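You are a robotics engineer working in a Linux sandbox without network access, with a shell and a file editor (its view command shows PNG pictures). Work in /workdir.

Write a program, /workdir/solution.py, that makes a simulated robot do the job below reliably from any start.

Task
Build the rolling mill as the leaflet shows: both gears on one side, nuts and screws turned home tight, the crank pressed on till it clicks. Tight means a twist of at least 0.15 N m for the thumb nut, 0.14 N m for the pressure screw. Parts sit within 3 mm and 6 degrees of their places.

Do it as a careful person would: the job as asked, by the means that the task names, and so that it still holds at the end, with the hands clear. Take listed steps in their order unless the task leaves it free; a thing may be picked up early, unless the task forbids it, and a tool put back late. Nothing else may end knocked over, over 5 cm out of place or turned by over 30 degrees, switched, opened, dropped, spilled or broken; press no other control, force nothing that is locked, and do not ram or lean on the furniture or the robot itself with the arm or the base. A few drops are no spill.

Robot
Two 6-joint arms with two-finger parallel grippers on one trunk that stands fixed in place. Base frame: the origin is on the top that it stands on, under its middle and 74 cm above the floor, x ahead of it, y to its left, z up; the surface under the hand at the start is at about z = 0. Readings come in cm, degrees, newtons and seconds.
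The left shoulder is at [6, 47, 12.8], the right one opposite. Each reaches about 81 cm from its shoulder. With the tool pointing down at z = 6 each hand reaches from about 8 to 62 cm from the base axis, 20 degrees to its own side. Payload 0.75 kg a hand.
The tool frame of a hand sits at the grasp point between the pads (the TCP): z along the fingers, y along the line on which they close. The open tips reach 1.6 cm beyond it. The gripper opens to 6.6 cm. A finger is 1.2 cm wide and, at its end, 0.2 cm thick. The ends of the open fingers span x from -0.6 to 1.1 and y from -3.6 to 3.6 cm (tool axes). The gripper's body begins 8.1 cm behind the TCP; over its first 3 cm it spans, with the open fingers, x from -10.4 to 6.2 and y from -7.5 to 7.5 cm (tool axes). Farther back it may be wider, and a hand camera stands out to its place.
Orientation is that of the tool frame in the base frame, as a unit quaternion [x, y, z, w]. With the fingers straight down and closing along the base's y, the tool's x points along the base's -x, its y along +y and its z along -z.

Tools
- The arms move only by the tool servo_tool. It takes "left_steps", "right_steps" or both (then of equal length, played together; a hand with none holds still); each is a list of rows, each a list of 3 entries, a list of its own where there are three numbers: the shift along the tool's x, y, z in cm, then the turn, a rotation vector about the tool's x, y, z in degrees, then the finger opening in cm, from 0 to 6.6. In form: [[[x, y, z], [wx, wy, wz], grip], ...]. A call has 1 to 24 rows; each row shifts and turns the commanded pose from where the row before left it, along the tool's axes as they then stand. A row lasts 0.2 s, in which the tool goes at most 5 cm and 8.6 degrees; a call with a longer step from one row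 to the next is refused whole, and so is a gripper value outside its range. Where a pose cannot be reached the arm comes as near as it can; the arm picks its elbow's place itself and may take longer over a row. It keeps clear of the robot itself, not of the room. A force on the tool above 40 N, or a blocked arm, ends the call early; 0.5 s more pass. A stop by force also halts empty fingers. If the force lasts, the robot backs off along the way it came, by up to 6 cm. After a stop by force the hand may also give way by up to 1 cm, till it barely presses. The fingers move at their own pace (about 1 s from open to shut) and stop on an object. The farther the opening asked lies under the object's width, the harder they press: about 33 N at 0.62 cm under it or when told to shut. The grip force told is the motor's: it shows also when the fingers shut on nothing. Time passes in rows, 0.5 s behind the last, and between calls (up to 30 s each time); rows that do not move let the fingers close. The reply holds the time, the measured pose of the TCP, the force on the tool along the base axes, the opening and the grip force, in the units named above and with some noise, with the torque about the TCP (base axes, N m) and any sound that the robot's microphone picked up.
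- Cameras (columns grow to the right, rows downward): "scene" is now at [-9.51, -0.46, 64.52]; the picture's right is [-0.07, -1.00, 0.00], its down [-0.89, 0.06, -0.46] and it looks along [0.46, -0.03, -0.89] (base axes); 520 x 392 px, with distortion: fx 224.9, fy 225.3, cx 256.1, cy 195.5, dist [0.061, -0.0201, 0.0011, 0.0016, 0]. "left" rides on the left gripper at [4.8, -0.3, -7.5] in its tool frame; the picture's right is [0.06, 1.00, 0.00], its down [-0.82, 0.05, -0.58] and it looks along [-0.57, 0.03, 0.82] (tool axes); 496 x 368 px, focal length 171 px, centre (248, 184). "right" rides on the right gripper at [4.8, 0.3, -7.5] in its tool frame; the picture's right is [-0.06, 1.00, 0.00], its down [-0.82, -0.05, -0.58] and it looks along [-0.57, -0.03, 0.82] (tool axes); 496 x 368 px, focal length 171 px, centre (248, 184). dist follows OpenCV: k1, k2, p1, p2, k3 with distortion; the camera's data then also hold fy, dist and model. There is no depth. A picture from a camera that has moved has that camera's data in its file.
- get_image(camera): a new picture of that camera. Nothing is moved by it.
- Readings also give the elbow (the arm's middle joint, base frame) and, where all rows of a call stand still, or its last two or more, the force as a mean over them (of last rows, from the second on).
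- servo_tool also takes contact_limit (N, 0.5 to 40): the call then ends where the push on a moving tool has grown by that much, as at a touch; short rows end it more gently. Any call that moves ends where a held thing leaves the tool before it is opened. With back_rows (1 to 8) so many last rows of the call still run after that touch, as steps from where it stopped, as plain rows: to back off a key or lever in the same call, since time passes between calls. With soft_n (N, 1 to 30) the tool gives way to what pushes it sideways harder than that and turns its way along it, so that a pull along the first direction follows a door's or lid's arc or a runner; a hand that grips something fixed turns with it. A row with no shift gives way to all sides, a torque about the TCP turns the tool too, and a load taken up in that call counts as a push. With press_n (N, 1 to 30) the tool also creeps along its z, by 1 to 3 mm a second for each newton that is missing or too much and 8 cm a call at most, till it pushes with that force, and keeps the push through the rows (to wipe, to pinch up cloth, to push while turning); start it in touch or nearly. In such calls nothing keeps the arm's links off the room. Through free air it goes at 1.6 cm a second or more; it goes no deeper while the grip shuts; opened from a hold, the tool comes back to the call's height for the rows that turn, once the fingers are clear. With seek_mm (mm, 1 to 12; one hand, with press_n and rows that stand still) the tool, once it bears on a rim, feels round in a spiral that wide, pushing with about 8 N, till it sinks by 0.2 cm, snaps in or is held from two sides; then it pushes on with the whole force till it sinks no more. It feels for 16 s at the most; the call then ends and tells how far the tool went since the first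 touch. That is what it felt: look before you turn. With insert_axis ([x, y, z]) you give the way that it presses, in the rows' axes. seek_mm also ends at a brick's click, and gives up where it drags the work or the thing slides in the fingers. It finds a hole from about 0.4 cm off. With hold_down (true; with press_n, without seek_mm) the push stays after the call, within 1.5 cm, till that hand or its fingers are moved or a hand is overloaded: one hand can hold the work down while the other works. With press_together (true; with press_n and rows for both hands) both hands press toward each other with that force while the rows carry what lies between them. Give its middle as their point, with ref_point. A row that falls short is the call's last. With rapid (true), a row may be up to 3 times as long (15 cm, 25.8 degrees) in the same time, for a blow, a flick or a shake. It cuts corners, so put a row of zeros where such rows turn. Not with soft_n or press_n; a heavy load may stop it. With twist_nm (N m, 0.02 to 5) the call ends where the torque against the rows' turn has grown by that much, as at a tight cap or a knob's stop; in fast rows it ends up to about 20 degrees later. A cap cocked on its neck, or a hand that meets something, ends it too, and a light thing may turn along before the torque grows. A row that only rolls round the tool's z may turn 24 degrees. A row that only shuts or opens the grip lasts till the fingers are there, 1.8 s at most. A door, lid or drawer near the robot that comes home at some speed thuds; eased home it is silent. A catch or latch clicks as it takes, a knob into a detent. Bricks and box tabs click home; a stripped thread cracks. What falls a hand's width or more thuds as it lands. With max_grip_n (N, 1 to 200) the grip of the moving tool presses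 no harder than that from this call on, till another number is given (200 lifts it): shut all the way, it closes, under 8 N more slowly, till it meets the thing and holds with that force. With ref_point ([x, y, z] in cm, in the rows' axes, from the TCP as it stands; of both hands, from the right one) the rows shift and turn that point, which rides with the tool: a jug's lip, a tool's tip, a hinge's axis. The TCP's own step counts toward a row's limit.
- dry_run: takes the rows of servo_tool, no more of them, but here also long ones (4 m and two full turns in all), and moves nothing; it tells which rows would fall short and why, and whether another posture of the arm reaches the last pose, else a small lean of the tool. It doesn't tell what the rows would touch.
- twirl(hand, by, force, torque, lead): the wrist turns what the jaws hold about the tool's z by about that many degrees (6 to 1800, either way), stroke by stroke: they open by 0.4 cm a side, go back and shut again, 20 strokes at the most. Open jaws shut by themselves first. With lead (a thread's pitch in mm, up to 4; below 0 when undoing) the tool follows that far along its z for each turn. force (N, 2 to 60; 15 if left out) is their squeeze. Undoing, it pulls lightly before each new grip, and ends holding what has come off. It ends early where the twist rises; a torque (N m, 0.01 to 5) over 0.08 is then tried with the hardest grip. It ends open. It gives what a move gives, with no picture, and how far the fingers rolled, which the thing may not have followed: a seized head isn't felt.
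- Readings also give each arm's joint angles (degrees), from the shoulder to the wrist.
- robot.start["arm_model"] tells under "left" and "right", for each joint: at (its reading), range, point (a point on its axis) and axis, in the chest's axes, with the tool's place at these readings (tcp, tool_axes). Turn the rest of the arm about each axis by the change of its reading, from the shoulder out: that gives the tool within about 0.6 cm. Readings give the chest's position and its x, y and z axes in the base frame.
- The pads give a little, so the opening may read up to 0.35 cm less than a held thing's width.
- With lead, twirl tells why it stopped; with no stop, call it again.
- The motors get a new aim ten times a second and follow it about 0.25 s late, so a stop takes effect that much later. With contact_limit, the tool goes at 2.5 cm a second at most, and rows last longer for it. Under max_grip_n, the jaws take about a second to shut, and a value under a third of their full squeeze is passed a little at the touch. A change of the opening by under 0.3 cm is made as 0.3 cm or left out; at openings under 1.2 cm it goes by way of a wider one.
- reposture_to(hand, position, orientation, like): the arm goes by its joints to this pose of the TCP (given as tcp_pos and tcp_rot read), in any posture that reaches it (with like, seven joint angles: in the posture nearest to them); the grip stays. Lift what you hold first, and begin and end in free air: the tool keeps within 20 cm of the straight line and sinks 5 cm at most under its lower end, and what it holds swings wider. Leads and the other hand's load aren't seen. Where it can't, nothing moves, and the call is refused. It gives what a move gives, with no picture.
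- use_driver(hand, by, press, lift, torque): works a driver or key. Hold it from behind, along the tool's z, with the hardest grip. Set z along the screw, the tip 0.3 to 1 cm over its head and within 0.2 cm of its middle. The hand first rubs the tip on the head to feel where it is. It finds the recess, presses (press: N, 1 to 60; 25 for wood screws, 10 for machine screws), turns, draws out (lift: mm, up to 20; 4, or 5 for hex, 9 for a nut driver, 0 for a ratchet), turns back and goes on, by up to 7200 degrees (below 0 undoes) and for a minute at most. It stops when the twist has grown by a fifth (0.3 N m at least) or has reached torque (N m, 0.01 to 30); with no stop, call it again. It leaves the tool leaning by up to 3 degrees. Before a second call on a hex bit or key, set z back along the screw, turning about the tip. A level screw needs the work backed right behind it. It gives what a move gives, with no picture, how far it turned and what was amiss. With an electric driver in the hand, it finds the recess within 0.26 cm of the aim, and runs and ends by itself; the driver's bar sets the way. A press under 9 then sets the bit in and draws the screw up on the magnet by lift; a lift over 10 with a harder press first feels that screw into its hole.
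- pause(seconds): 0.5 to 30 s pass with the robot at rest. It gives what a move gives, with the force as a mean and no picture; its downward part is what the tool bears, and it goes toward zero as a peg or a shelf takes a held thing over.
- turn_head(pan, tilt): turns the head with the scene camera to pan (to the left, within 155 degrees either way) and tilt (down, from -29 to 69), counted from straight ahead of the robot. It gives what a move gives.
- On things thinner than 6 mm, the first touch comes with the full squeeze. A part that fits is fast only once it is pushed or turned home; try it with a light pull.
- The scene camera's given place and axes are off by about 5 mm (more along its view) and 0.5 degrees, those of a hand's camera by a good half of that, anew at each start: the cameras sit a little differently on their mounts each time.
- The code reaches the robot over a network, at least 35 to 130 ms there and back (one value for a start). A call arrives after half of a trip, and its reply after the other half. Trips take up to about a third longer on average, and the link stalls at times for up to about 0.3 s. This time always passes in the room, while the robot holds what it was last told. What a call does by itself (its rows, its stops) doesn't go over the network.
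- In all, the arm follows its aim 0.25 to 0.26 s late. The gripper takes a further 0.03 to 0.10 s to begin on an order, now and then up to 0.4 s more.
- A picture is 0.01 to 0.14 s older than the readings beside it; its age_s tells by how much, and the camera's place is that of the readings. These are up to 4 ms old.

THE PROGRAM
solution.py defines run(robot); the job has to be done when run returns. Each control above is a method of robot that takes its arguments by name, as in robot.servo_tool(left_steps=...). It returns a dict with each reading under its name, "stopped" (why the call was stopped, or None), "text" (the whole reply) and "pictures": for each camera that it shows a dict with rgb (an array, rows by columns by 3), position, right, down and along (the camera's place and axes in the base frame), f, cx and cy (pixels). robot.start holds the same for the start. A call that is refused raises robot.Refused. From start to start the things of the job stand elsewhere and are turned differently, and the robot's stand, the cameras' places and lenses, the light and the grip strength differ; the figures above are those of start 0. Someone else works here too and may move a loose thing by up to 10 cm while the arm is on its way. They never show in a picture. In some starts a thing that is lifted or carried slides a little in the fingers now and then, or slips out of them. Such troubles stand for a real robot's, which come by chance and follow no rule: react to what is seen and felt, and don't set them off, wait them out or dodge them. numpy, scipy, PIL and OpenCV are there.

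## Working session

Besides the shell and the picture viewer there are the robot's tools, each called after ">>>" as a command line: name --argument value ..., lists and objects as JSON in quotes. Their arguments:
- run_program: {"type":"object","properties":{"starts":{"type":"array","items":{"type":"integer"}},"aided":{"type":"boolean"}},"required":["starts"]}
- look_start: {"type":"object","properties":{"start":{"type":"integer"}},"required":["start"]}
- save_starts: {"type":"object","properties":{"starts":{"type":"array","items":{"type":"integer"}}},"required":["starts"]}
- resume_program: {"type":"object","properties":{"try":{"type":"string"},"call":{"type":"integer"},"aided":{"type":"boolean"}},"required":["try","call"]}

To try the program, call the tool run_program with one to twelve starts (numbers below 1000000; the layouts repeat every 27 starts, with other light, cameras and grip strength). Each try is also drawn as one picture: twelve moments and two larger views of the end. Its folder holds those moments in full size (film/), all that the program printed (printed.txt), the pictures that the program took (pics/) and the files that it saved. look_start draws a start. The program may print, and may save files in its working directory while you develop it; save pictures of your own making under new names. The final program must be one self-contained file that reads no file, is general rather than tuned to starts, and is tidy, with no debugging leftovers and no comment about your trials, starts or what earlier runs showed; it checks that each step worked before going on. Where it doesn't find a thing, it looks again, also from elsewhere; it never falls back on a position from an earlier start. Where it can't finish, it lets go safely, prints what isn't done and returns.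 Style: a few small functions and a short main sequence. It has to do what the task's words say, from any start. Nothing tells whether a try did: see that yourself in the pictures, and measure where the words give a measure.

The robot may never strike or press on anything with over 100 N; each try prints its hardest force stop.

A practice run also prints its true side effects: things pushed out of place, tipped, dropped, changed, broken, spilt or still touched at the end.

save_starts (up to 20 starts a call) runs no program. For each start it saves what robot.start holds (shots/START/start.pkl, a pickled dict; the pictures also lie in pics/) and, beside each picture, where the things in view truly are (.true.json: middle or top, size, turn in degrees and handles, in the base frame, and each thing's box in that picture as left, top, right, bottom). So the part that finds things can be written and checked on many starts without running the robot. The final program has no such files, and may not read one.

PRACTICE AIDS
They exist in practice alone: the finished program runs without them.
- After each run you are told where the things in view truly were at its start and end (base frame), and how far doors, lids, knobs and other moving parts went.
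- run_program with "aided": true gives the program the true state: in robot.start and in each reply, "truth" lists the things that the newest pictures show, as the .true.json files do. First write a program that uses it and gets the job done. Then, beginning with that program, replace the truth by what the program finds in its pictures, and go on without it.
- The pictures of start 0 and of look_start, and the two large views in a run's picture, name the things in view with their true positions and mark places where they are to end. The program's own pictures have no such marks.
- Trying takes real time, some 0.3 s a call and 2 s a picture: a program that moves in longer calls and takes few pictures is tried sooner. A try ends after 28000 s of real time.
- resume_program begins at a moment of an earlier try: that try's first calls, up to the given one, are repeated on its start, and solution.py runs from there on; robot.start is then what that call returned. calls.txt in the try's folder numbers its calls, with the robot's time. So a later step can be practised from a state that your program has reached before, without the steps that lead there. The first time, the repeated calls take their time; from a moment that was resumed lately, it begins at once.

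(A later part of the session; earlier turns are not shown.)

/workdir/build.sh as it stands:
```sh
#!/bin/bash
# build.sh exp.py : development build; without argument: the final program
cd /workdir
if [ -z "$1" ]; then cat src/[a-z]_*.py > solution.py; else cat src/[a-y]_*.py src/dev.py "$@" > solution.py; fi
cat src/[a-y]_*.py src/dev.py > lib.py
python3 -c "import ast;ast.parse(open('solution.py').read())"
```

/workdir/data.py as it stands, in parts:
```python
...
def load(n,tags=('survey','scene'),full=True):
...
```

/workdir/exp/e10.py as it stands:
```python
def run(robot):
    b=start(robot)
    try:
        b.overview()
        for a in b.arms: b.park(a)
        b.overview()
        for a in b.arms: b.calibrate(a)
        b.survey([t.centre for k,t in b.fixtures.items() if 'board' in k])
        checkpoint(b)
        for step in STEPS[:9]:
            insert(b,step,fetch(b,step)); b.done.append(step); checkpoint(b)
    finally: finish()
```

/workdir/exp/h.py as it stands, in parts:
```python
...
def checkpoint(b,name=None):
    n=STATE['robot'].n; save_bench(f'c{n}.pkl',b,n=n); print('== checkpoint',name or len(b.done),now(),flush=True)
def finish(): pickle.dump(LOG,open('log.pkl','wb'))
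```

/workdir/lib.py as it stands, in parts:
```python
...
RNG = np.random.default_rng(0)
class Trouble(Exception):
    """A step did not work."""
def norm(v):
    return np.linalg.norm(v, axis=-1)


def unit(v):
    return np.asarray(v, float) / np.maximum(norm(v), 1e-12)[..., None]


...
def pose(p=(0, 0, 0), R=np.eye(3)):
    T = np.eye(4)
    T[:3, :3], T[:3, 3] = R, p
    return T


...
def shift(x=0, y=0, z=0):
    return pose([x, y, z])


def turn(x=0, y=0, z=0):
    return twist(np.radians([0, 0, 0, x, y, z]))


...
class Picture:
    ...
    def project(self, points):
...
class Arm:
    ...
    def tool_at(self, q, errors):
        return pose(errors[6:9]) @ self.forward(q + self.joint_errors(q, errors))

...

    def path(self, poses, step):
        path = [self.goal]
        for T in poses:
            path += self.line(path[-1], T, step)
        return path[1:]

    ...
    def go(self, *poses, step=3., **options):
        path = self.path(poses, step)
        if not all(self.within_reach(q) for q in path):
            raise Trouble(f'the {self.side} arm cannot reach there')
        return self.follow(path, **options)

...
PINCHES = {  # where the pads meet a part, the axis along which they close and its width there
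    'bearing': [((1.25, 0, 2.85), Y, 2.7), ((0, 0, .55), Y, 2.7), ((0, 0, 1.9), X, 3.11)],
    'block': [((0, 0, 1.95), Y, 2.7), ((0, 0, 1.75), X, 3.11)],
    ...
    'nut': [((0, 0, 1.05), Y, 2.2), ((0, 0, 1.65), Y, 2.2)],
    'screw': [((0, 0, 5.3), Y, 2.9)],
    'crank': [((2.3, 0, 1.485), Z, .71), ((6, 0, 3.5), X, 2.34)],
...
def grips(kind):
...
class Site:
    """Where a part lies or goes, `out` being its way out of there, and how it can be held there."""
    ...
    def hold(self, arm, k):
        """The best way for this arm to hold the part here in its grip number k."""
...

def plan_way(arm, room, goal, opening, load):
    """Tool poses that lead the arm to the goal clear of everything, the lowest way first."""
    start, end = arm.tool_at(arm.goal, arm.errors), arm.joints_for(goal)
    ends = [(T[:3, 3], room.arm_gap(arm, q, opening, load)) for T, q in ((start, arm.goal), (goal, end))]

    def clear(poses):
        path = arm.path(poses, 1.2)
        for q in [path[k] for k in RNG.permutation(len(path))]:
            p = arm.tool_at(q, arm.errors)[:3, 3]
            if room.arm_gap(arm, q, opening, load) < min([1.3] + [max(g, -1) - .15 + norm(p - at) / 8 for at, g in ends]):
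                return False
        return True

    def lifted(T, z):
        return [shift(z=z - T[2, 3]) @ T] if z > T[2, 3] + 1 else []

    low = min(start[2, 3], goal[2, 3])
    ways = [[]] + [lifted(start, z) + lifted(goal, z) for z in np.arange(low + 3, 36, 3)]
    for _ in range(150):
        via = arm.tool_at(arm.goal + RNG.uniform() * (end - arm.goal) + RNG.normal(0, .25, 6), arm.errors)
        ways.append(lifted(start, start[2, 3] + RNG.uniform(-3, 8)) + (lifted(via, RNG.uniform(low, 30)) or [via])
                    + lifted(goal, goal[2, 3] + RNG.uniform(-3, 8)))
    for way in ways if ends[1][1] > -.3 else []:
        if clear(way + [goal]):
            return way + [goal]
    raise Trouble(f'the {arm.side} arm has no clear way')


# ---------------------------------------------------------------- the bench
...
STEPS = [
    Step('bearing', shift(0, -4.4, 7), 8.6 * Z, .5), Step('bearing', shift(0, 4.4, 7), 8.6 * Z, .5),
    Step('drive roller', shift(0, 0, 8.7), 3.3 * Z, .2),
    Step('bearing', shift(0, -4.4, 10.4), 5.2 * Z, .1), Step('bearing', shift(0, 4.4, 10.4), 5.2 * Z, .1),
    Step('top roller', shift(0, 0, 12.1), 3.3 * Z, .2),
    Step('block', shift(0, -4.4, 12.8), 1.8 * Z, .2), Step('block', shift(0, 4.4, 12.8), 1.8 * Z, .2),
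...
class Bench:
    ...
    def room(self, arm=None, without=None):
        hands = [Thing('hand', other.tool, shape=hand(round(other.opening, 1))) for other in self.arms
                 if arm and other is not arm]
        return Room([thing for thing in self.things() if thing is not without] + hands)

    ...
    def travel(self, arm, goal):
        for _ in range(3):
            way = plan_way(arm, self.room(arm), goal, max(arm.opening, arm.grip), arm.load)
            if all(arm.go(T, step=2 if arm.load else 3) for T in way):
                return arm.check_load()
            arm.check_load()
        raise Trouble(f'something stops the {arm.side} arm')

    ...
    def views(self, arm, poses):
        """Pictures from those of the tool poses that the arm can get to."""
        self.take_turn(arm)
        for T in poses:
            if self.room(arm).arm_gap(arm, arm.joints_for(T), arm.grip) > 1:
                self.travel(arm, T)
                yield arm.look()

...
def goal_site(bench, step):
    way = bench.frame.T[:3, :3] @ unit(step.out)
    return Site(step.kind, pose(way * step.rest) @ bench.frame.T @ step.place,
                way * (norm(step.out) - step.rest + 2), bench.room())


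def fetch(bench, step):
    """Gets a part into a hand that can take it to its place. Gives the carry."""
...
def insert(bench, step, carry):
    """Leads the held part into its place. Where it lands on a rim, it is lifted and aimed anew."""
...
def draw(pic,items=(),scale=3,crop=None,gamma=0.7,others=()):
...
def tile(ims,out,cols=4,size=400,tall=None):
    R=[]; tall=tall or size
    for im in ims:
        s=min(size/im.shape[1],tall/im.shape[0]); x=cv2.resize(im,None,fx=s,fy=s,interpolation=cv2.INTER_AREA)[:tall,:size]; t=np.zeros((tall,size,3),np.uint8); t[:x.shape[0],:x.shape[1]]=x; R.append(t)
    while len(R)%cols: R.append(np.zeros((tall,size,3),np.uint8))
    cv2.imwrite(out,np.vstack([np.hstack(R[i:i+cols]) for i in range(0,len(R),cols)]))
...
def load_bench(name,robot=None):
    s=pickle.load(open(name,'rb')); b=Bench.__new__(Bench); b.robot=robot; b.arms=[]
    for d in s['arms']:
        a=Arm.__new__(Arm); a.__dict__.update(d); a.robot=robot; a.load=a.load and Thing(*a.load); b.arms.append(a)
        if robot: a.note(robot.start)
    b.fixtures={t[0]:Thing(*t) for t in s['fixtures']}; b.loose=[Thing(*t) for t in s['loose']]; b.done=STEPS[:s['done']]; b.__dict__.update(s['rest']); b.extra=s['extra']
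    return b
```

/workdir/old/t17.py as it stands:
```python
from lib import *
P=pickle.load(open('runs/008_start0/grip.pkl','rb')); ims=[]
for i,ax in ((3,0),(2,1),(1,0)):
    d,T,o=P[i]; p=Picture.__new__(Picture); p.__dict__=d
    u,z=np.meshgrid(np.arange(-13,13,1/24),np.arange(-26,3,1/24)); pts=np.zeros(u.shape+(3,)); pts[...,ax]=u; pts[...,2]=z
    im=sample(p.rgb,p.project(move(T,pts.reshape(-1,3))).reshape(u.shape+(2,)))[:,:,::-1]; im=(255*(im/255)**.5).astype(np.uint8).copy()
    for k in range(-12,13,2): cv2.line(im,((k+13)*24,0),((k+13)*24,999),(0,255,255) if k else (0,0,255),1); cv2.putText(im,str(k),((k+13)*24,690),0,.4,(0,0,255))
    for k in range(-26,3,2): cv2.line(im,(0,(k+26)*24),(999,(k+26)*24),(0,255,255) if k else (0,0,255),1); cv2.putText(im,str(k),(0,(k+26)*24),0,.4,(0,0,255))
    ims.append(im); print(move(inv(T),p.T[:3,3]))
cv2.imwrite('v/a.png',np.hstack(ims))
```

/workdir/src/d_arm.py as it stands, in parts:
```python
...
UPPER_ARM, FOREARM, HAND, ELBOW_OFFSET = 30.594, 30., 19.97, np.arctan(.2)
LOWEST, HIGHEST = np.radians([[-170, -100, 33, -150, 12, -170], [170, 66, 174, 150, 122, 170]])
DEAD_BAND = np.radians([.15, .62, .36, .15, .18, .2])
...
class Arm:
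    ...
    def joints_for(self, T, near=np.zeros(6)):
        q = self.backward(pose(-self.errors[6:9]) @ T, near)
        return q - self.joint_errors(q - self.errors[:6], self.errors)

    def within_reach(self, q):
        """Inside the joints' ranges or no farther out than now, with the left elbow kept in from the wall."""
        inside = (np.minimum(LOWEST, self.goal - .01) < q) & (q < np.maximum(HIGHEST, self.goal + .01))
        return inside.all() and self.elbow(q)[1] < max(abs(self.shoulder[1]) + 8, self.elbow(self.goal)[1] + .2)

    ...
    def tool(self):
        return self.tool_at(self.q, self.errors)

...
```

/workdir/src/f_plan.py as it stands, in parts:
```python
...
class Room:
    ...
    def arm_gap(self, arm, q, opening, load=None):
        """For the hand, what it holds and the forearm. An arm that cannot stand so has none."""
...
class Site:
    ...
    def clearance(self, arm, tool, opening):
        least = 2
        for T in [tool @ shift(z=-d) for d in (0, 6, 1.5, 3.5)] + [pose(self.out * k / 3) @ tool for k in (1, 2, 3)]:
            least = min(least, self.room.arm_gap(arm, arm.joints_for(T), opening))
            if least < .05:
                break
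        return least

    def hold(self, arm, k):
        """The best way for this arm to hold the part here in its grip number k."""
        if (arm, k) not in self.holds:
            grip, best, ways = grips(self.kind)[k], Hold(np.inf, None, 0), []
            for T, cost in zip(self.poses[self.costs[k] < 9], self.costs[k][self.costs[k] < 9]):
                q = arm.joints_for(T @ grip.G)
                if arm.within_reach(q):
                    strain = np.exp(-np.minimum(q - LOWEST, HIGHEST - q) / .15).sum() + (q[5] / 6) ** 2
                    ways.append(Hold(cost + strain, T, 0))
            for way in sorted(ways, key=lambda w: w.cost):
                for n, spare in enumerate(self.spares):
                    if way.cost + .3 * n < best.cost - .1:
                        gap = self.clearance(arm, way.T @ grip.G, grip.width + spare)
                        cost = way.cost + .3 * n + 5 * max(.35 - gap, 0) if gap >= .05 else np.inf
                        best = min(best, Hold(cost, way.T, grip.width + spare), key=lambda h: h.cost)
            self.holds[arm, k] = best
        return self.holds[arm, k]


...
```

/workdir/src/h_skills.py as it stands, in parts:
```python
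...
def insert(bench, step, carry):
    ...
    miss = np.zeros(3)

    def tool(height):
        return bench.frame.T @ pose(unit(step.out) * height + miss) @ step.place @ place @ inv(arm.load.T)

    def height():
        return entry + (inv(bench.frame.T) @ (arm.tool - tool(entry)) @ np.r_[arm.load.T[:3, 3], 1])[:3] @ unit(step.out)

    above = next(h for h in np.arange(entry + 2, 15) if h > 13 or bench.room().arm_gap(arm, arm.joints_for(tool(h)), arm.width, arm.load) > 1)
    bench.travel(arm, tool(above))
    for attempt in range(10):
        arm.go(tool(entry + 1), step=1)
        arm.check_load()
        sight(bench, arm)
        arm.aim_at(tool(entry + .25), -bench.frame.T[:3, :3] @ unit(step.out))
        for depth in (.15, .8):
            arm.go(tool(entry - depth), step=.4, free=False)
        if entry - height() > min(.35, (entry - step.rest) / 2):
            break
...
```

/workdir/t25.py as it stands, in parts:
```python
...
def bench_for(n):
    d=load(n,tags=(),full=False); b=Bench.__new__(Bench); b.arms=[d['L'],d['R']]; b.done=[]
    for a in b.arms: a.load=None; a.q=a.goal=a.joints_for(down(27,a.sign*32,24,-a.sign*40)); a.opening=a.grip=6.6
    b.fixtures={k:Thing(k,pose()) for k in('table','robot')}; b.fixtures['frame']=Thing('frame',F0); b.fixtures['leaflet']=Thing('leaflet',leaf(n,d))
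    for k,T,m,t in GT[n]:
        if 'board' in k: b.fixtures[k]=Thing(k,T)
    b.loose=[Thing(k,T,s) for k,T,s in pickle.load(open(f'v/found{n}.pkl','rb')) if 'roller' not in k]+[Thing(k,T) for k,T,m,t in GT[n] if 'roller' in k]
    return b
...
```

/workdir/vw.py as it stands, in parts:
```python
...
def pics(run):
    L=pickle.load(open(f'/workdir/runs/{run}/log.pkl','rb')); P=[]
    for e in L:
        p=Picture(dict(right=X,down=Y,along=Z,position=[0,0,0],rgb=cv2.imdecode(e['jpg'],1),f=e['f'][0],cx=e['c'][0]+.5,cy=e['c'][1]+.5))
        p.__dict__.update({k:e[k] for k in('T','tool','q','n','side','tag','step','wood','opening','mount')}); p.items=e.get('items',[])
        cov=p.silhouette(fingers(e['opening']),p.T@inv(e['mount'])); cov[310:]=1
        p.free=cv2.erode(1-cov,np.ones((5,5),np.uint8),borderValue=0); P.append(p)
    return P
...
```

```bash
cd /workdir; python3 - <<'EOF'
s=open('src/d_arm.py').read()
s=s.replace("LOWEST, HIGHEST = np.radians([[-170, -100, 33, -150, 12, -170], [170, 66, 174, 150, 122, 170]])",
"LOWEST, HIGHEST, SLACK = np.radians([[-170, -101, 24, -160, 9, -170], [170, 68, 176, 160, 124, 170], [2, 2, 9, 8, 3, 5]])")
s=s.replace('''    def within_reach(self, q):
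        """Inside the joints' ranges or no farther out than now, with the left elbow kept in from the wall."""
        inside = (np.minimum(LOWEST, self.goal - .01) < q) & (q < np.maximum(HIGHEST, self.goal + .01))''','''    def within_reach(self, q, slack=0):
        """Inside the joints' ranges or no farther out than now, with the left elbow kept in from the wall."""
        inside = (np.minimum(LOWEST, self.goal - .01) + slack < q) & (q < np.maximum(HIGHEST, self.goal + .01) - slack)''')
open('src/d_arm.py','w').write(s)
s=open('src/f_plan.py').read()
s=s.replace('''            least = min(least, self.room.arm_gap(arm, arm.joints_for(T), opening))
''','''            q = arm.joints_for(T)
            least = min(least, self.room.arm_gap(arm, q, opening)) if arm.within_reach(q, SLACK) else 0
''').replace("if arm.within_reach(q):\n                    strain = np.exp(-np.minimum(q - LOWEST, HIGHEST - q) / .15).sum()","if arm.within_reach(q, SLACK):\n                    strain = np.exp((SLACK - np.minimum(q - LOWEST, HIGHEST - q)) / .15).sum()")
open('src/f_plan.py','w').write(s)
s=open('src/h_skills.py').read()
s=s.replace('''    above = next(h for h in np.arange(entry + 2, 15) if h > 13 or bench.room().arm_gap(arm, arm.joints_for(tool(h)), arm.width, arm.load) > 1)
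    bench.travel(arm, tool(above))
''','''    room, above = bench.room(), [tool(entry + h) for h in range(2, 7)]
    bench.travel(arm, max(above, key=lambda T: min(1, room.arm_gap(arm, arm.joints_for(T), arm.width, arm.load))))
''')
open('src/h_skills.py','w').write(s)
EOF
./build.sh exp/h.py exp/e10.py; export OMP_NUM_THREADS=1 OPENBLAS_NUM_THREADS=1; (timeout 550 python3 t28.py "range(0,27,2)" > v/t28a.txt & timeout 550 python3 t28.py "range(1,27,2)" > v/t28b.txt; wait); sort -n v/t28a.txt v/t28b.txt
```

```text
0 |be R1>0:0.1 |be R29>30:1.7 |dr FAIL(the right arm has no clear way; fetch>examine>views>take_turn>park>travel>plan_way) |be R2>0:0.2 |be R30>30:1.8 |to L3>0:0.2 |bl R1>0:0.4 |bl R29>30:2.8 |br L0>0:0.4 |nu R1>0:0.4 [10s] |nu R9>10:3.9 [26s] |sc R51>40:6.6 |sc FAIL(no hand can get at a screw; fetch>choose) |cr R11>10:1.9 498
1 |be R1>0:0.1 |be R30>30:1.7 |dr FAIL(the right arm has no clear way; fetch>examine>views>take_turn>park>travel>plan_way) |be R0>0:0.3 |be R30>30:1.8 |to FAIL(the right arm has no clear way; fetch>examine>views>take_turn>park>travel>plan_way) |bl R0>0:0.4 |bl R30>30:2.9 |br L10>10:0.5 |nu R0>0:0.4 |nu R9>10:0.8 |sc R28>50:2.9 |sc FAIL(no hand can get at a screw; fetch>choose) |cr R11>10:1.9 477
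2 |be R0>0:0.1 |be R29>30:1.7 |dr FAIL(the right arm has no clear way; fetch>examine>views>take_turn>park>travel>plan_way) |be R1>0:0.2 |be R31>30:1.9 |to L6>0:0.3 |bl R1>0:0.4 |bl R29>30:2.8 |br L0>0:0.5 |nu R2>0:0.3 |nu R11>10:0.8 |sc R10>10:0.3 |sc R18>20:0.8 |cr R11>10:1.9 533
3 |be R1>0:0.1 |be R27>30:1.6 |dr FAIL(the right arm has no clear way; fetch>examine>views>take_turn>park>travel>plan_way) |be R3>0:0.4 |be R25>30:2.3 |to L7>0:0.3 |bl R4>0:0.4 |bl R31>30:3.0 |br L1>0:1.1 |nu R0>0:0.3 |nu R8>10:0.9 |sc R8>10:0.4 |sc R32>60:3.9 |cr R11>10:2.5 537
4 |be R1>0:0.1 |be R29>30:1.7 |dr FAIL(the right arm has no clear way; fetch>examine>views>take_turn>park>travel>plan_way) |be R1>0:0.1 |be R30>30:1.7 |to FAIL(the right arm has no clear way; fetch>examine>views>take_turn>park>travel>plan_way) |bl R0>0:0.4 |bl R30>30:3.0 |br L1>0:0.4 |nu R2>0:0.3 |nu R9>10:0.7 |sc R9>10:0.4 |sc R18>20:0.8 |cr R11>10:2.0 499
5 |be R1>0:0.2 |be R29>30:1.8 |dr FAIL(the right arm has no clear way; fetch>examine>views>take_turn>park>travel>plan_way) |be R24>0:1.9 |be FAIL(no hand can get at a bearing; fetch>choose) |to L3>0:0.2 |bl R1>0:0.4 |bl FAIL(no hand can get at a block; fetch>choose) |br L0>0:0.3 |nu R4>0:0.5 |nu R9>10:1.1 |sc R8>10:0.4 |sc R29>60:4.8 |cr R11>10:1.9 415
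6 |be R1>0:0.1 |be L17>0:0.4v2 |dr L3>0:0.7 |be R4>0:0.2 |be R30>30:1.8 |to FAIL(the right arm has no clear way; fetch>examine>views>take_turn>park>travel>plan_way) |bl R1>0:0.5 |bl R18>30:3.2 |br L1>0:0.5 |nu R1>0:0.4 |nu R13>10:1.5 |sc R33>60:4.0 |sc R37>50:5.4 |cr R11>10:1.9 528
7 |be R1>0:0.1 |be L17>10:1.1v2 |dr L5>0:0.8 |be R1>0:0.2 |be R30>30:1.8 FAIL(the right arm has no clear way; insert>travel>plan_way) |to L6>0:0.3 |bl R1>0:0.4 |bl R30>30:2.8 |br L0>0:0.5 |nu R1>0:0.4 |nu R8>10:0.7 |sc R7>10:0.3 |sc R25>50:2.9 |cr R10>10:1.9 566
8 |be R1>0:0.1 |be R29>30:1.7 |dr FAIL(the right arm has no clear way; fetch>examine>views>take_turn>park>travel>plan_way) |be R1>0:0.1 |be R29>30:1.7 |to L1>0:0.2 |bl R2>0:0.4 |bl R29>30:4.4 |br L0>0:0.4 |nu R0>0:0.3 |nu R7>10:0.6 |sc R9>10:0.3 |sc R14>10:5.5 R40>50:3.5 [31s] |cr R11>10:2.0 611
9 |be R1>0:0.1 |be R29>30:1.7 |dr FAIL(the right arm has no clear way; fetch>examine>views>take_turn>park>travel>plan_way) |be R2>0:0.1 |be R30>30:1.8 |to L0>0:0.2 |bl R1>0:0.4 |bl R30>30:2.9 |br L10>10:0.6 |nu R3>0:0.4 |nu R9>10:1.1 [16s] |sc R29>60:3.8 |sc FAIL(no hand can get at a screw; fetch>choose) |cr R11>10:1.9 534
10 |be R1>0:0.1 |be R30>30:1.7 |dr FAIL(the right arm has no clear way; fetch>examine>views>take_turn>park>travel>plan_way) |be R1>0:0.3 |be FAIL(no hand can get at a bearing; fetch>choose) |to L1>0:0.2 |bl R1>0:0.5 |bl R30>30:2.9 |br L0>0:0.5 |nu R0>0:0.4 |nu R12>10:1.3 [9s] |sc R8>10:0.3 |sc R41>50:3.6 |cr R11>10:2.0 510
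11 |be R1>0:0.1 |be L15>10:1.0v1 |dr L1>0:0.6 |be R1>0:0.2 |be R31>30:1.9 |to FAIL(the right arm has no clear way; fetch>examine>views>take_turn>park>travel>plan_way) |bl R1>0:0.4 |bl R30>30:2.9 |br L0>0:1.1 |nu R1>0:0.4 |nu R9>10:1.1 [13s] |sc R9>10:0.4 |sc R18>20:0.8 |cr R10>10:1.9 530
12 |be R0>0:0.1 |be R20>30:1.6 |dr FAIL(the right arm has no clear way; fetch>examine>views>take_turn>park>travel>plan_way) |be R3>0:0.2 |be R31>30:1.9 |to FAIL(the right arm has no clear way; fetch>examine>views>take_turn>park>travel>plan_way) |bl R2>0:0.4 |bl R30>30:2.9 |br L1>0:1.2 |nu R4>0:0.4 |nu L8>30:2.3v1 FAIL(the left arm has no clear way; insert>travel>plan_way) [17s] |sc R30>60:5.7 |sc R34>60:6.2 |cr R10>10:1.9 468
13 |be R1>0:0.1 |be R27>30:1.6 |dr FAIL(the right arm has no clear way; fetch>examine>views>take_turn>park>travel>plan_way) |be R1>0:0.3 |be R28>30:1.8 FAIL(the right arm has no clear way; insert>travel>plan_way) |to L3>0:0.2 |bl R3>0:0.5 |bl R12>50:5.6 R30>30:2.6v1 [15s] |br L0>0:0.4 |nu R1>0:0.3 |nu R6>10:1.5 [15s] |sc R8>10:0.3 |sc R20>20:0.9 |cr R11>10:1.9 521
14 |be R1>0:0.1 |be R30>30:1.7 |dr FAIL(the right arm has no clear way; fetch>examine>views>take_turn>park>travel>plan_way) |be R0>0:0.1 |be R30>30:1.8 |to FAIL(the right arm has no clear way; fetch>examine>views>take_turn>park>travel>plan_way) |bl R2>0:0.4 |bl R2>40:5.4 R30>30:2.6v2 [13s] |br L7>0:0.7 |nu R1>0:0.3 [15s] |nu R1>40:2.6 [30s] |sc R36>40:4.3 |sc R32>60:4.4 |cr R11>10:1.9 527
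15 |be R0>0:0.1 |be L22>10:1.6v1 |dr L1>0:0.7 |be R3>0:0.2 |be R30>30:1.8 |to L5>0:0.3 |bl R1>0:0.4 |bl R30>30:2.8 |br L0>0:0.3 |nu R1>0:0.3 |nu R11>10:6.4v2 L40>50:4.7 [50s] |sc R10>10:0.3 |sc FAIL(no hand can get at a screw; fetch>choose) |cr R11>10:1.9 590
16 |be R0>0:0.1 |be R28>30:1.6 |dr FAIL(the right arm has no clear way; fetch>examine>views>take_turn>park>travel>plan_way) |be R0>0:0.1 |be R28>30:1.8 |to L6>0:0.3 |bl R1>0:0.4 |bl R11>10:1.6 L0>0:0.4 |br L1>0:0.5 |nu R1>0:0.4 |nu R9>10:1.3 FAIL(the right arm has no clear way; insert>travel>plan_way) [15s] |sc R7>10:0.3 |sc R19>20:0.8 |cr R10>10:1.9 558
17 |be R1>0:0.2 |be R11>30:1.2 |dr FAIL(the right arm has no clear way; fetch>examine>views>take_turn>park>travel>plan_way) |be R1>0:0.3 |be R21>30:2.0 |to L6>0:0.3 |bl R1>0:0.4 |bl R18>60:8.1 R30>30:2.6v2 [8s] |br L0>0:0.4 |nu R2>0:0.5 [8s] |nu R8>10:1.4 [15s] |sc R40>50:3.4 |sc R31>50:6.4 |cr R12>10:2.0 600
18 |be R1>0:0.1 |be R29>30:1.7 |dr FAIL(the right arm has no clear way; fetch>examine>views>take_turn>park>travel>plan_way) |be R9>10:0.3 |be R39>30:3.9 |to L3>0:0.2 |bl R1>0:0.4 |bl R30>30:2.9 |br L1>0:1.1 |nu R1>0:0.4 |nu FAIL(no hand can get at a nut; fetch>choose) [10s] |sc R41>50:4.5 |sc FAIL(no hand can get at a screw; fetch>choose) |cr R11>10:1.9 446
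19 |be R0>0:0.1 |be R29>30:1.7 |dr FAIL(the right arm has no clear way; fetch>examine>views>take_turn>park>travel>plan_way) |be R1>0:0.2 |be R30>30:1.9 |to FAIL(the right arm has no clear way; fetch>examine>views>take_turn>park>travel>plan_way) |bl R2>0:0.4 |bl R30>30:2.8 |br L1>0:0.4 |nu R2>0:0.4 |nu L17>20:1.4v2 [9s] |sc R10>10:0.3 |sc R18>20:0.8 |cr R11>10:1.9 495
20 |be R1>0:0.1 |be R29>30:1.7 |dr FAIL(the right arm has no clear way; fetch>examine>views>take_turn>park>travel>plan_way) |be R0>0:0.2 |be R38>30:3.0 |to L5>0:0.2 |bl R1>0:0.4 |bl R0>0:3.3 R30>30:2.7 [10s] |br L0>0:0.4 |nu R1>0:0.4 |nu R9>10:0.7 |sc R9>10:0.3 |sc R18>20:0.8 |cr R10>10:1.9 562
21 |be R0>0:0.1 |be R29>30:1.7 |dr FAIL(the right arm has no clear way; fetch>examine>views>take_turn>park>travel>plan_way) |be R2>0:0.3 |be FAIL(no hand can get at a bearing; fetch>choose) |to L7>0:0.3 |bl R1>0:0.4 |bl R29>30:2.9 |br L1>0:0.4 |nu R2>0:0.4 |nu R12>10:1.7 [16s] |sc R7>10:0.3 |sc R20>20:0.8 |cr R10>10:1.9 492
22 |be R1>0:0.1 |be R30>30:1.7 |dr FAIL(the right arm has no clear way; fetch>examine>views>take_turn>park>travel>plan_way) |be R1>0:0.1 |be R29>30:1.9 |to L6>0:0.3 |bl R1>0:0.5 |bl R30>30:4.2 |br L1>0:0.5 |nu R2>0:0.4 |nu R10>10:0.7 |sc R7>10:0.3 |sc R20>20:0.8 |cr R11>10:1.9 553
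```

```bash
cd /workdir; python3 - <<'EOF'
s=open('src/f_plan.py').read()
i=s.index('def plan_way(')
s=s[:i]+'''def plan_way(arm, room, goal, opening, load):
    """Tool poses that lead the arm to the goal clear of everything: over the top, if need be after random side steps."""
    start = arm.tool_at(arm.goal, arm.errors)
    ends = [(T[:3, 3], room.arm_gap(arm, arm.joints_for(T, q), opening, load)) for T, q in ((start, arm.goal), (goal, np.zeros(6)))]

    def clear(first, *poses):
        path = arm.path(arm.joints_for(first), poses, 1.2)
        for q in RNG.permutation(path):
            p = arm.tool_at(q, arm.errors)[:3, 3]
            if room.arm_gap(arm, q, opening, load) < min([1.3] + [max(g, -1) - .15 + norm(p - at) / 8 for at, g in ends]):
                return False
        return True

    trees = [[start]], [[goal]]
    for _ in range(25 if ends[1][1] > -.3 else 0):
        there, back = trees[0][-1], trees[1][-1]
        for z in np.arange(min(there[-1][2, 3], back[-1][2, 3]), 36, 3):
            top = [shift(z=z - T[2, 3]) @ T for T in (there[-1], back[-1]) if z > T[2, 3] + 1]
            if clear(there[-1], *top, back[-1]):
                return there[1:] + top + back[::-1]
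        for ways in trees:
            for way in [ways[k] for k in RNG.integers(len(ways), size=30)]:
                via = pose(RNG.normal(2 * Z + 3 * unit(arm.shoulder - way[-1][:3, 3]), 3)) @ way[-1] @ turn(*RNG.normal(0, 8, 3))
                if clear(way[-1], via):
                    ways.append(way + [via])
                    break
    raise Trouble(f'the {arm.side} arm has no clear way')
'''
s=s.replace("((0, 0, 1.9), X, 3.11)],","((0, 0, 1.9), X, 3.11), ((0, 1.1, 2.4), X, 3.8)],")
s=s.replace("'screw': [((0, 0, 5.3), Y, 2.9)],","'screw': [((0, 0, 5.3), Y, 2.9), ((0, 0, 2.5), Y, .6)],")
open('src/f_plan.py','w').write(s)
s=open('src/d_arm.py').read()
s=s.replace('''    def path(self, poses, step):
        path = [self.goal]''','''    def path(self, start, poses, step):
        path = [start]''').replace("path = self.path(poses, step)","path = self.path(self.goal, poses, step)")
open('src/d_arm.py','w').write(s)
EOF
./build.sh exp/h.py exp/e10.py; cat > t29.py <<'EOF'
from lib import *
import sys
for f in sys.argv[1:]:
    b=load_bench(f'v/fail{f}.pkl'); st=STEPS[len(b.done)]; goal=goal_site(b,st)
    for p in b.loose:
        if p.kind!=st.kind: continue
        s=Site(p.kind,p.T,3*Z,b.room(without=p),(1.4,.7)); K=range(len(grips(p.kind)))
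        print(f,p.kind,p.centre,'z axis',p.T[:3,2],'up',p.T[2,:3],round(p.score,2))
        for a in b.arms: print('  ',a.side,'source',[k for k in K if s.hold(a,k).T is not None],'goal',[k for k in K if goal.hold(a,k).T is not None])
EOF
export OMP_NUM_THREADS=1 OPENBLAS_NUM_THREADS=1; python3 t29.py 0_12 1_12 15_12 18_12 9_12 5_4 5_7 10_4 21_4 18_10
```

```text
0_12 screw [ 23.87 -17.79   2.5 ] z axis [ 0.76 -0.65 -0.  ] up [ 1.    0.03 -0.  ] 0.48
   left source [] goal [24, 25, 26, 27, 28, 29, 30, 31, 32, 33, 34, 35, 36, 37, 38, 39, 40, 41, 42, 43, 44, 45, 46, 47, 48, 49, 96, 97]
   right source [] goal [24, 25, 26, 27, 28, 29, 30, 31, 32, 33, 40, 41, 42, 43, 44, 45, 46, 47, 48, 49, 96, 97]
1_12 screw [ 25.61 -16.     2.4 ] z axis [-0.21 -0.98  0.01] up [ 1.   -0.05  0.01] 0.56
   left source [78, 80, 82, 83, 85, 108, 110, 111, 113, 115] goal [24, 25, 26, 27, 28, 29, 30, 31, 32, 33, 34, 35, 36, 37, 38, 39, 40, 41, 42, 43, 44, 45, 46, 47, 48, 49, 96, 97]
   right source [84, 85, 86, 87, 88, 89, 90, 91, 92, 93, 94, 95, 96, 97, 98, 99, 100, 101, 102, 103, 104, 105, 106, 107, 108, 109] goal [24, 25, 26, 27, 28, 29, 30, 31, 32, 33, 40, 41, 42, 43, 44, 45, 46, 47, 48, 49, 96, 97]
15_12 screw [ 25.88 -16.26   2.43] z axis [-0.51 -0.86 -0.  ] up [ 1.    0.05 -0.  ] 0.52
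   left source [] goal [24, 25, 26, 27, 28, 29, 30, 31, 32, 33, 34, 35, 36, 37, 38, 39, 40, 41, 42, 43, 44, 45, 46, 47, 48, 49, 96, 97]
   right source [] goal [24, 25, 26, 27, 28, 29, 30, 31, 32, 33, 40, 41, 42, 43, 44, 45, 46, 47, 48, 49, 96, 97]
18_12 screw [ 23.94 -13.49   2.48] z axis [-0.96 -0.29 -0.01] up [ 1.   -0.04 -0.01] 0.61
   left source [] goal [24, 25, 26, 27, 28, 29, 30, 31, 32, 33, 34, 35, 36, 37, 38, 39, 40, 41, 42, 43, 44, 45, 46, 47, 48, 49, 96, 97]
   right source [82, 84, 109, 111] goal [24, 25, 26, 27, 28, 29, 30, 31, 32, 33, 40, 41, 42, 43, 44, 45, 46, 47, 48, 49, 96, 97]
9_12 screw [ 30.44 -16.11   3.06] z axis [-0.   -0.01 -1.  ] up [ 0.   -0.01 -1.  ] 0.59
   left source [78, 79, 80, 81, 82, 83, 85, 108, 110, 111, 112, 113, 114, 115] goal [24, 25, 26, 27, 28, 29, 30, 31, 32, 33, 34, 35, 36, 37, 38, 39, 40, 41, 42, 43, 44, 45, 46, 47, 48, 49, 96, 97]
   right source [72, 73, 74, 75, 76, 77, 78, 79, 80, 81, 82, 83, 85, 108, 110, 111, 112, 113, 114, 115, 116, 117, 118, 119] goal [24, 25, 26, 27, 28, 29, 30, 31, 32, 33, 40, 41, 42, 43, 44, 45, 46, 47, 48, 49, 96, 97]
5_4 bearing [  8.97 -11.1    2.2 ] z axis [-0.1   0.42  0.9 ] up [ 0.01 -0.44  0.9 ] 0.58
   left source [195, 197, 202] goal [24, 26, 27, 28, 29, 30, 31, 32, 33, 34, 35, 36, 37, 38, 39, 40, 41, 42, 43, 44, 45, 47]
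   right source [186, 187, 188, 189, 190, 191, 192, 193, 194, 195, 196, 202, 203, 204, 205, 206, 207, 208, 209, 210, 211] goal [28, 30, 31, 42, 43]
5_7 block [ 10.53 -35.46   1.21] z axis [ 0.46 -0.35  0.81] up [0.58 0.03 0.81] 0.28
   left source [] goal [26, 27, 28, 29, 30, 31, 32, 33, 34, 35, 36, 37, 38, 39, 40, 41, 42, 43, 44, 45, 46, 47]
   right source [18, 20, 22, 23, 25, 48, 50, 51, 53, 55] goal [30, 31, 42, 43]
10_4 bearing [  9.07 -10.75   1.37] z axis [-0.2   0.98  0.02] up [-0.01  1.    0.02] 0.58
   left source [183] goal [24, 25, 26, 27, 28, 29, 30, 31, 32, 33, 34, 35, 36, 37, 38, 39, 40, 41, 42, 43, 44, 45, 46, 47, 49]
   right source [174, 175, 176, 177, 178, 179, 180, 181, 182] goal [28, 31, 42, 43]
21_4 bearing [ 11.49 -10.45   1.23] z axis [-0.04  1.    0.07] up [-0.02  1.    0.07] 0.54
   left source [183] goal [24, 25, 26, 27, 28, 29, 30, 31, 32, 33, 34, 35, 36, 37, 38, 39, 40, 41, 42, 43, 44, 45, 46, 47]
   right source [174, 175, 176, 177, 178, 180, 182] goal [28, 42]
18_10 nut [ 15.05 -11.64   1.09] z axis [ 0.05  0.12 -0.99] up [-0.05  0.12 -0.99] 0.45
   left source [] goal [24, 25, 26, 27, 28, 29, 30, 31, 32, 33, 34, 35, 36, 37, 38, 39, 40, 41, 42, 43, 44, 45, 46, 47, 48, 49, 96, 97, 98, 99, 100, 101, 102, 103, 104, 105, 106, 107, 108, 109, 110, 111, 112, 113, 114, 115, 116, 117, 118, 119, 120, 121]
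   right source [] goal [24, 25, 26, 27, 28, 29, 30, 31, 32, 33, 34, 35, 38, 39, 40, 41, 42, 43, 44, 45, 46, 47, 48, 49, 96, 97, 98, 99, 100, 101, 102, 103, 104, 105, 107, 110, 112, 113, 114, 115, 116, 117, 118, 119, 120, 121]
```

```bash
cd /workdir; cat > t30.py <<'EOF'
from t25 import *
ims=[]
for n,c in ((0,(23.9,-17.8,2.4)),(15,(25.9,-16.3,2.4)),(18,(23.9,-13.5,2.4)),(18,(15,-11.6,1))):
    d=load(n,tags=(),full=False); b=bench_for(n); c=np.array(c); t=min(b.loose,key=lambda t:norm(t.centre-c))
    for p in views(d['right'],c,3):
        u=p.project(c[None])[0]; r=800/norm(p.T[:3,3]-c)*(1 if t.kind=='screw' else .6)
        ims.append(draw(p,[(t.kind,t.T),('fittings board',b.fixtures['fittings board'].T)],5,np.r_[u-r,u+r].clip(0)))
tile(ims,'v/a.png',4,360)
EOF
export OMP_NUM_THREADS=1 OPENBLAS_NUM_THREADS=1; python3 t30.py
```

```text
(no output)
```

View /workdir/v/a.png

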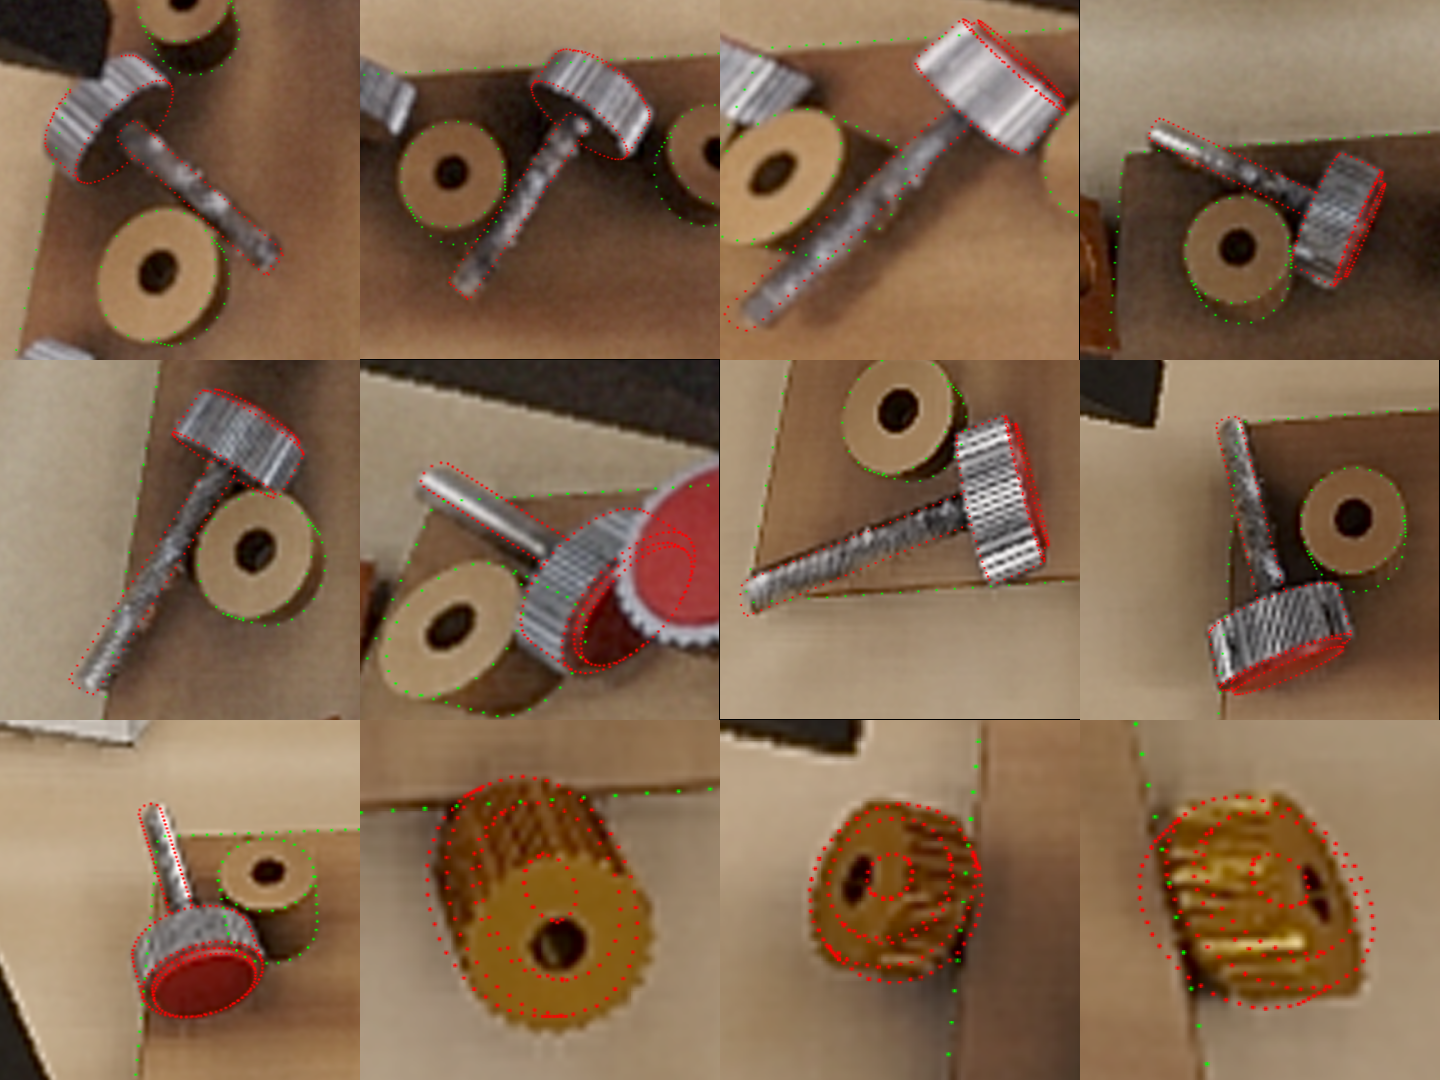

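```bash
cd /workdir; python3 - <<'EOF'
s=open('src/f_plan.py').read()
s=s.replace("((0, 0, 2.5), Y, .6)],","((1.1, 0, 5.35), Z, 1.25), ((0, 0, 3), Y, .6), ((0, 0, 1.2), Y, .6)],")
open('src/f_plan.py','w').write(s)
EOF
cat > exp/e11.py <<'EOF'
def run(robot):
    b=start(robot,'018_start2/c113.pkl')
    try:
        for step in STEPS[len(b.done):9]:
            insert(b,step,fetch(b,step)); b.done.append(step); checkpoint(b)
    finally: finish(); checkpoint(b,'end')
EOF
./build.sh exp/h.py exp/e11.py; export OMP_NUM_THREADS=1 OPENBLAS_NUM_THREADS=1; (nohup python3 t28.py "[0,1,5,7,9,10,12,13,15,16,21,23,24,25,26]" > v/t28a.txt 2>&1 &)
```

```text
(no output)
```

>>> resume_program --try "018_start2" --call 113 --aided true

```text
start 2: the program crashed; ended at 343 s after 70 calls; force stops 0; side effects: mill bearing0 is still touched; picture: runs/019_start2/film.png
truly, at the start (base frame, cm): bronze bearing middle [2.9, -12.8, 2.5], turned 92.0 degrees; bronze bearing middle [5.0, -23.0, 2.5], turned -90.0 degrees; bronze bearing middle [5.7, -32.9, 2.5], turned 96.0 degrees; bronze bearing middle [14.5, -13.7, 2.5], turned -52.0 degrees; pressure block middle [11.8, -23.0, 1.9], turned -90.0 degrees; pressure block middle [11.8, -29.8, 1.9], turned -90.0 degrees; drive roller middle [3.0, 25.7, 2.9], turned -84.0 degrees; top roller middle [9.6, 25.7, 2.9], turned -85.0 degrees; mill bridge middle [20.4, 31.4, 1.7], turned 37.0 degrees; thumb nut middle [24.8, -11.2, 0.7], turned 67.0 degrees; pressure screw middle [24.0, -15.8, 3.8], turned 90.0 degrees; thumb nut middle [17.9, -21.0, 1.5], turned 90.0 degrees; pressure screw middle [24.0, -22.2, 3.8], turned 90.0 degrees; mill crank middle [21.5, -29.2, 2.0], turned 0.0 degrees; mill frame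 middle [17.5, 2.0, 8.9], turned -90.0 degrees; rolling mill leaflet middle [45.5, -4.7, 13.3], turned -104.0 degrees
truly, at the end (base frame, cm): bronze bearing middle [17.4, 6.2, 17.1], turned 90.0 degrees; bronze bearing middle [5.0, -23.0, 2.5], turned -90.0 degrees; bronze bearing middle [5.7, -32.9, 2.5], turned 96.0 degrees; bronze bearing middle [17.5, -2.4, 8.7], turned -90.0 degrees; pressure block middle [11.8, -23.0, 1.9], turned -90.0 degrees; pressure block middle [11.8, -29.8, 1.9], turned -90.0 degrees; drive roller middle [3.0, 25.7, 2.9], turned -84.0 degrees; top roller middle [9.6, 25.7, 2.9], turned -85.0 degrees; mill bridge middle [20.4, 31.4, 1.7], turned 37.0 degrees; thumb nut middle [24.8, -11.2, 0.7], turned 67.0 degrees; pressure screw middle [24.0, -15.8, 3.8], turned 90.0 degrees; thumb nut middle [17.9, -21.0, 1.5], turned 90.0 degrees; pressure screw middle [24.0, -22.2, 3.8], turned 90.0 degrees; mill crank middle [21.5, -29.2, 2.0], turned 0.0 degrees; roller board middle [11.4, 24.7, 1.6], turned -98.0 degrees; mill frame middle [17.5, 2.0, 8.9], turned -90.0 degrees
  examined [126 t261 cpu5] right bearing [  2.86 -12.81   2.54] up [ 0. -0.  1.] 0.49 3
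  pick [126 t261 cpu5] right bearing lean 30>30 cost 1.7 to [17.42  6.42  7.47]
   load moved [137 t278 cpu6] [-0.08 -0.05  0.02 -0.04  2.99  0.16]
   picked [137 t278 cpu6] 2.64 vs plan [-0.17 -0.05  0.02 -0.04  3.21  0.16]
   load moved [144 t290 cpu7] [-0.12 -0.02 -0.   -0.02  2.23  0.09]
   sight [144 t290 cpu7] frame [-0.02  0.09  0.02  0.32 -0.14  0.01]
   aimed [149 t299 cpu7] [ 0.02 -0.04 -0.01]
   sight [154 t303 cpu7] frame [-0.02  0.14 -0.02  0.44 -0.12 -0.05]
   aimed [158 t311 cpu7] [-0.    0.03  0.04]
   sight [163 t315 cpu8] frame [-0.02  0.14 -0.03  0.47 -0.16 -0.01]
   aimed [169 t326 cpu8] [-0.04 -0.   -0.02]
   sight [174 t329 cpu8] frame [-0.02  0.08 -0.    0.21 -0.15 -0.07]
   aimed [180 t340 cpu8] [ 0.02 -0.01 -0.05]
== checkpoint end [183 t343 cpu8]
Traceback (most recent call last):
  File "solution.py", line 1309, in run
    insert(b,step,fetch(b,step)); b.done.append(step); checkpoint(b)
    ~~~~~~^^^^^^^^^^^^^^^^^^^^^^
  File "solution.py", line 1192, in insert
    raise Trouble(f'the {step.kind} sticks')
<run_path>.Trouble: the bearing sticks
```

```bash
cd /workdir; export OMP_NUM_THREADS=1 OPENBLAS_NUM_THREADS=1; cat > t31.py <<'EOF'
from vw import *
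P=[p for p in pics(sys.argv[1]) if p.n in eval(sys.argv[2])]
tile([draw(p,p.items,4,eval(sys.argv[3]) if len(sys.argv)>3 else (120,40,376,300)) for p in P],'v/a.png',min(len(P),3) if len(P)!=4 else 2,700 if len(P) in(1,2,4) else 520)
EOF
python3 t31.py 019_start2 "[137,144]"; cat v/t28a.txt
```

```text
0 |be R1>0:0.1 |be R29>30:1.7 |dr L7>0:0.8 |be R2>0:0.2 |be R30>30:1.8 |to L3>0:0.2 |bl R1>0:0.4 |bl R29>30:2.8 |br L0>0:0.4 |nu R1>0:0.4 [12s] |nu R9>10:3.9 [30s] |sc R51>40:6.6 |sc R2>0:5.0 R40>50:3.5 [37s] |cr R11>10:1.9 623
```

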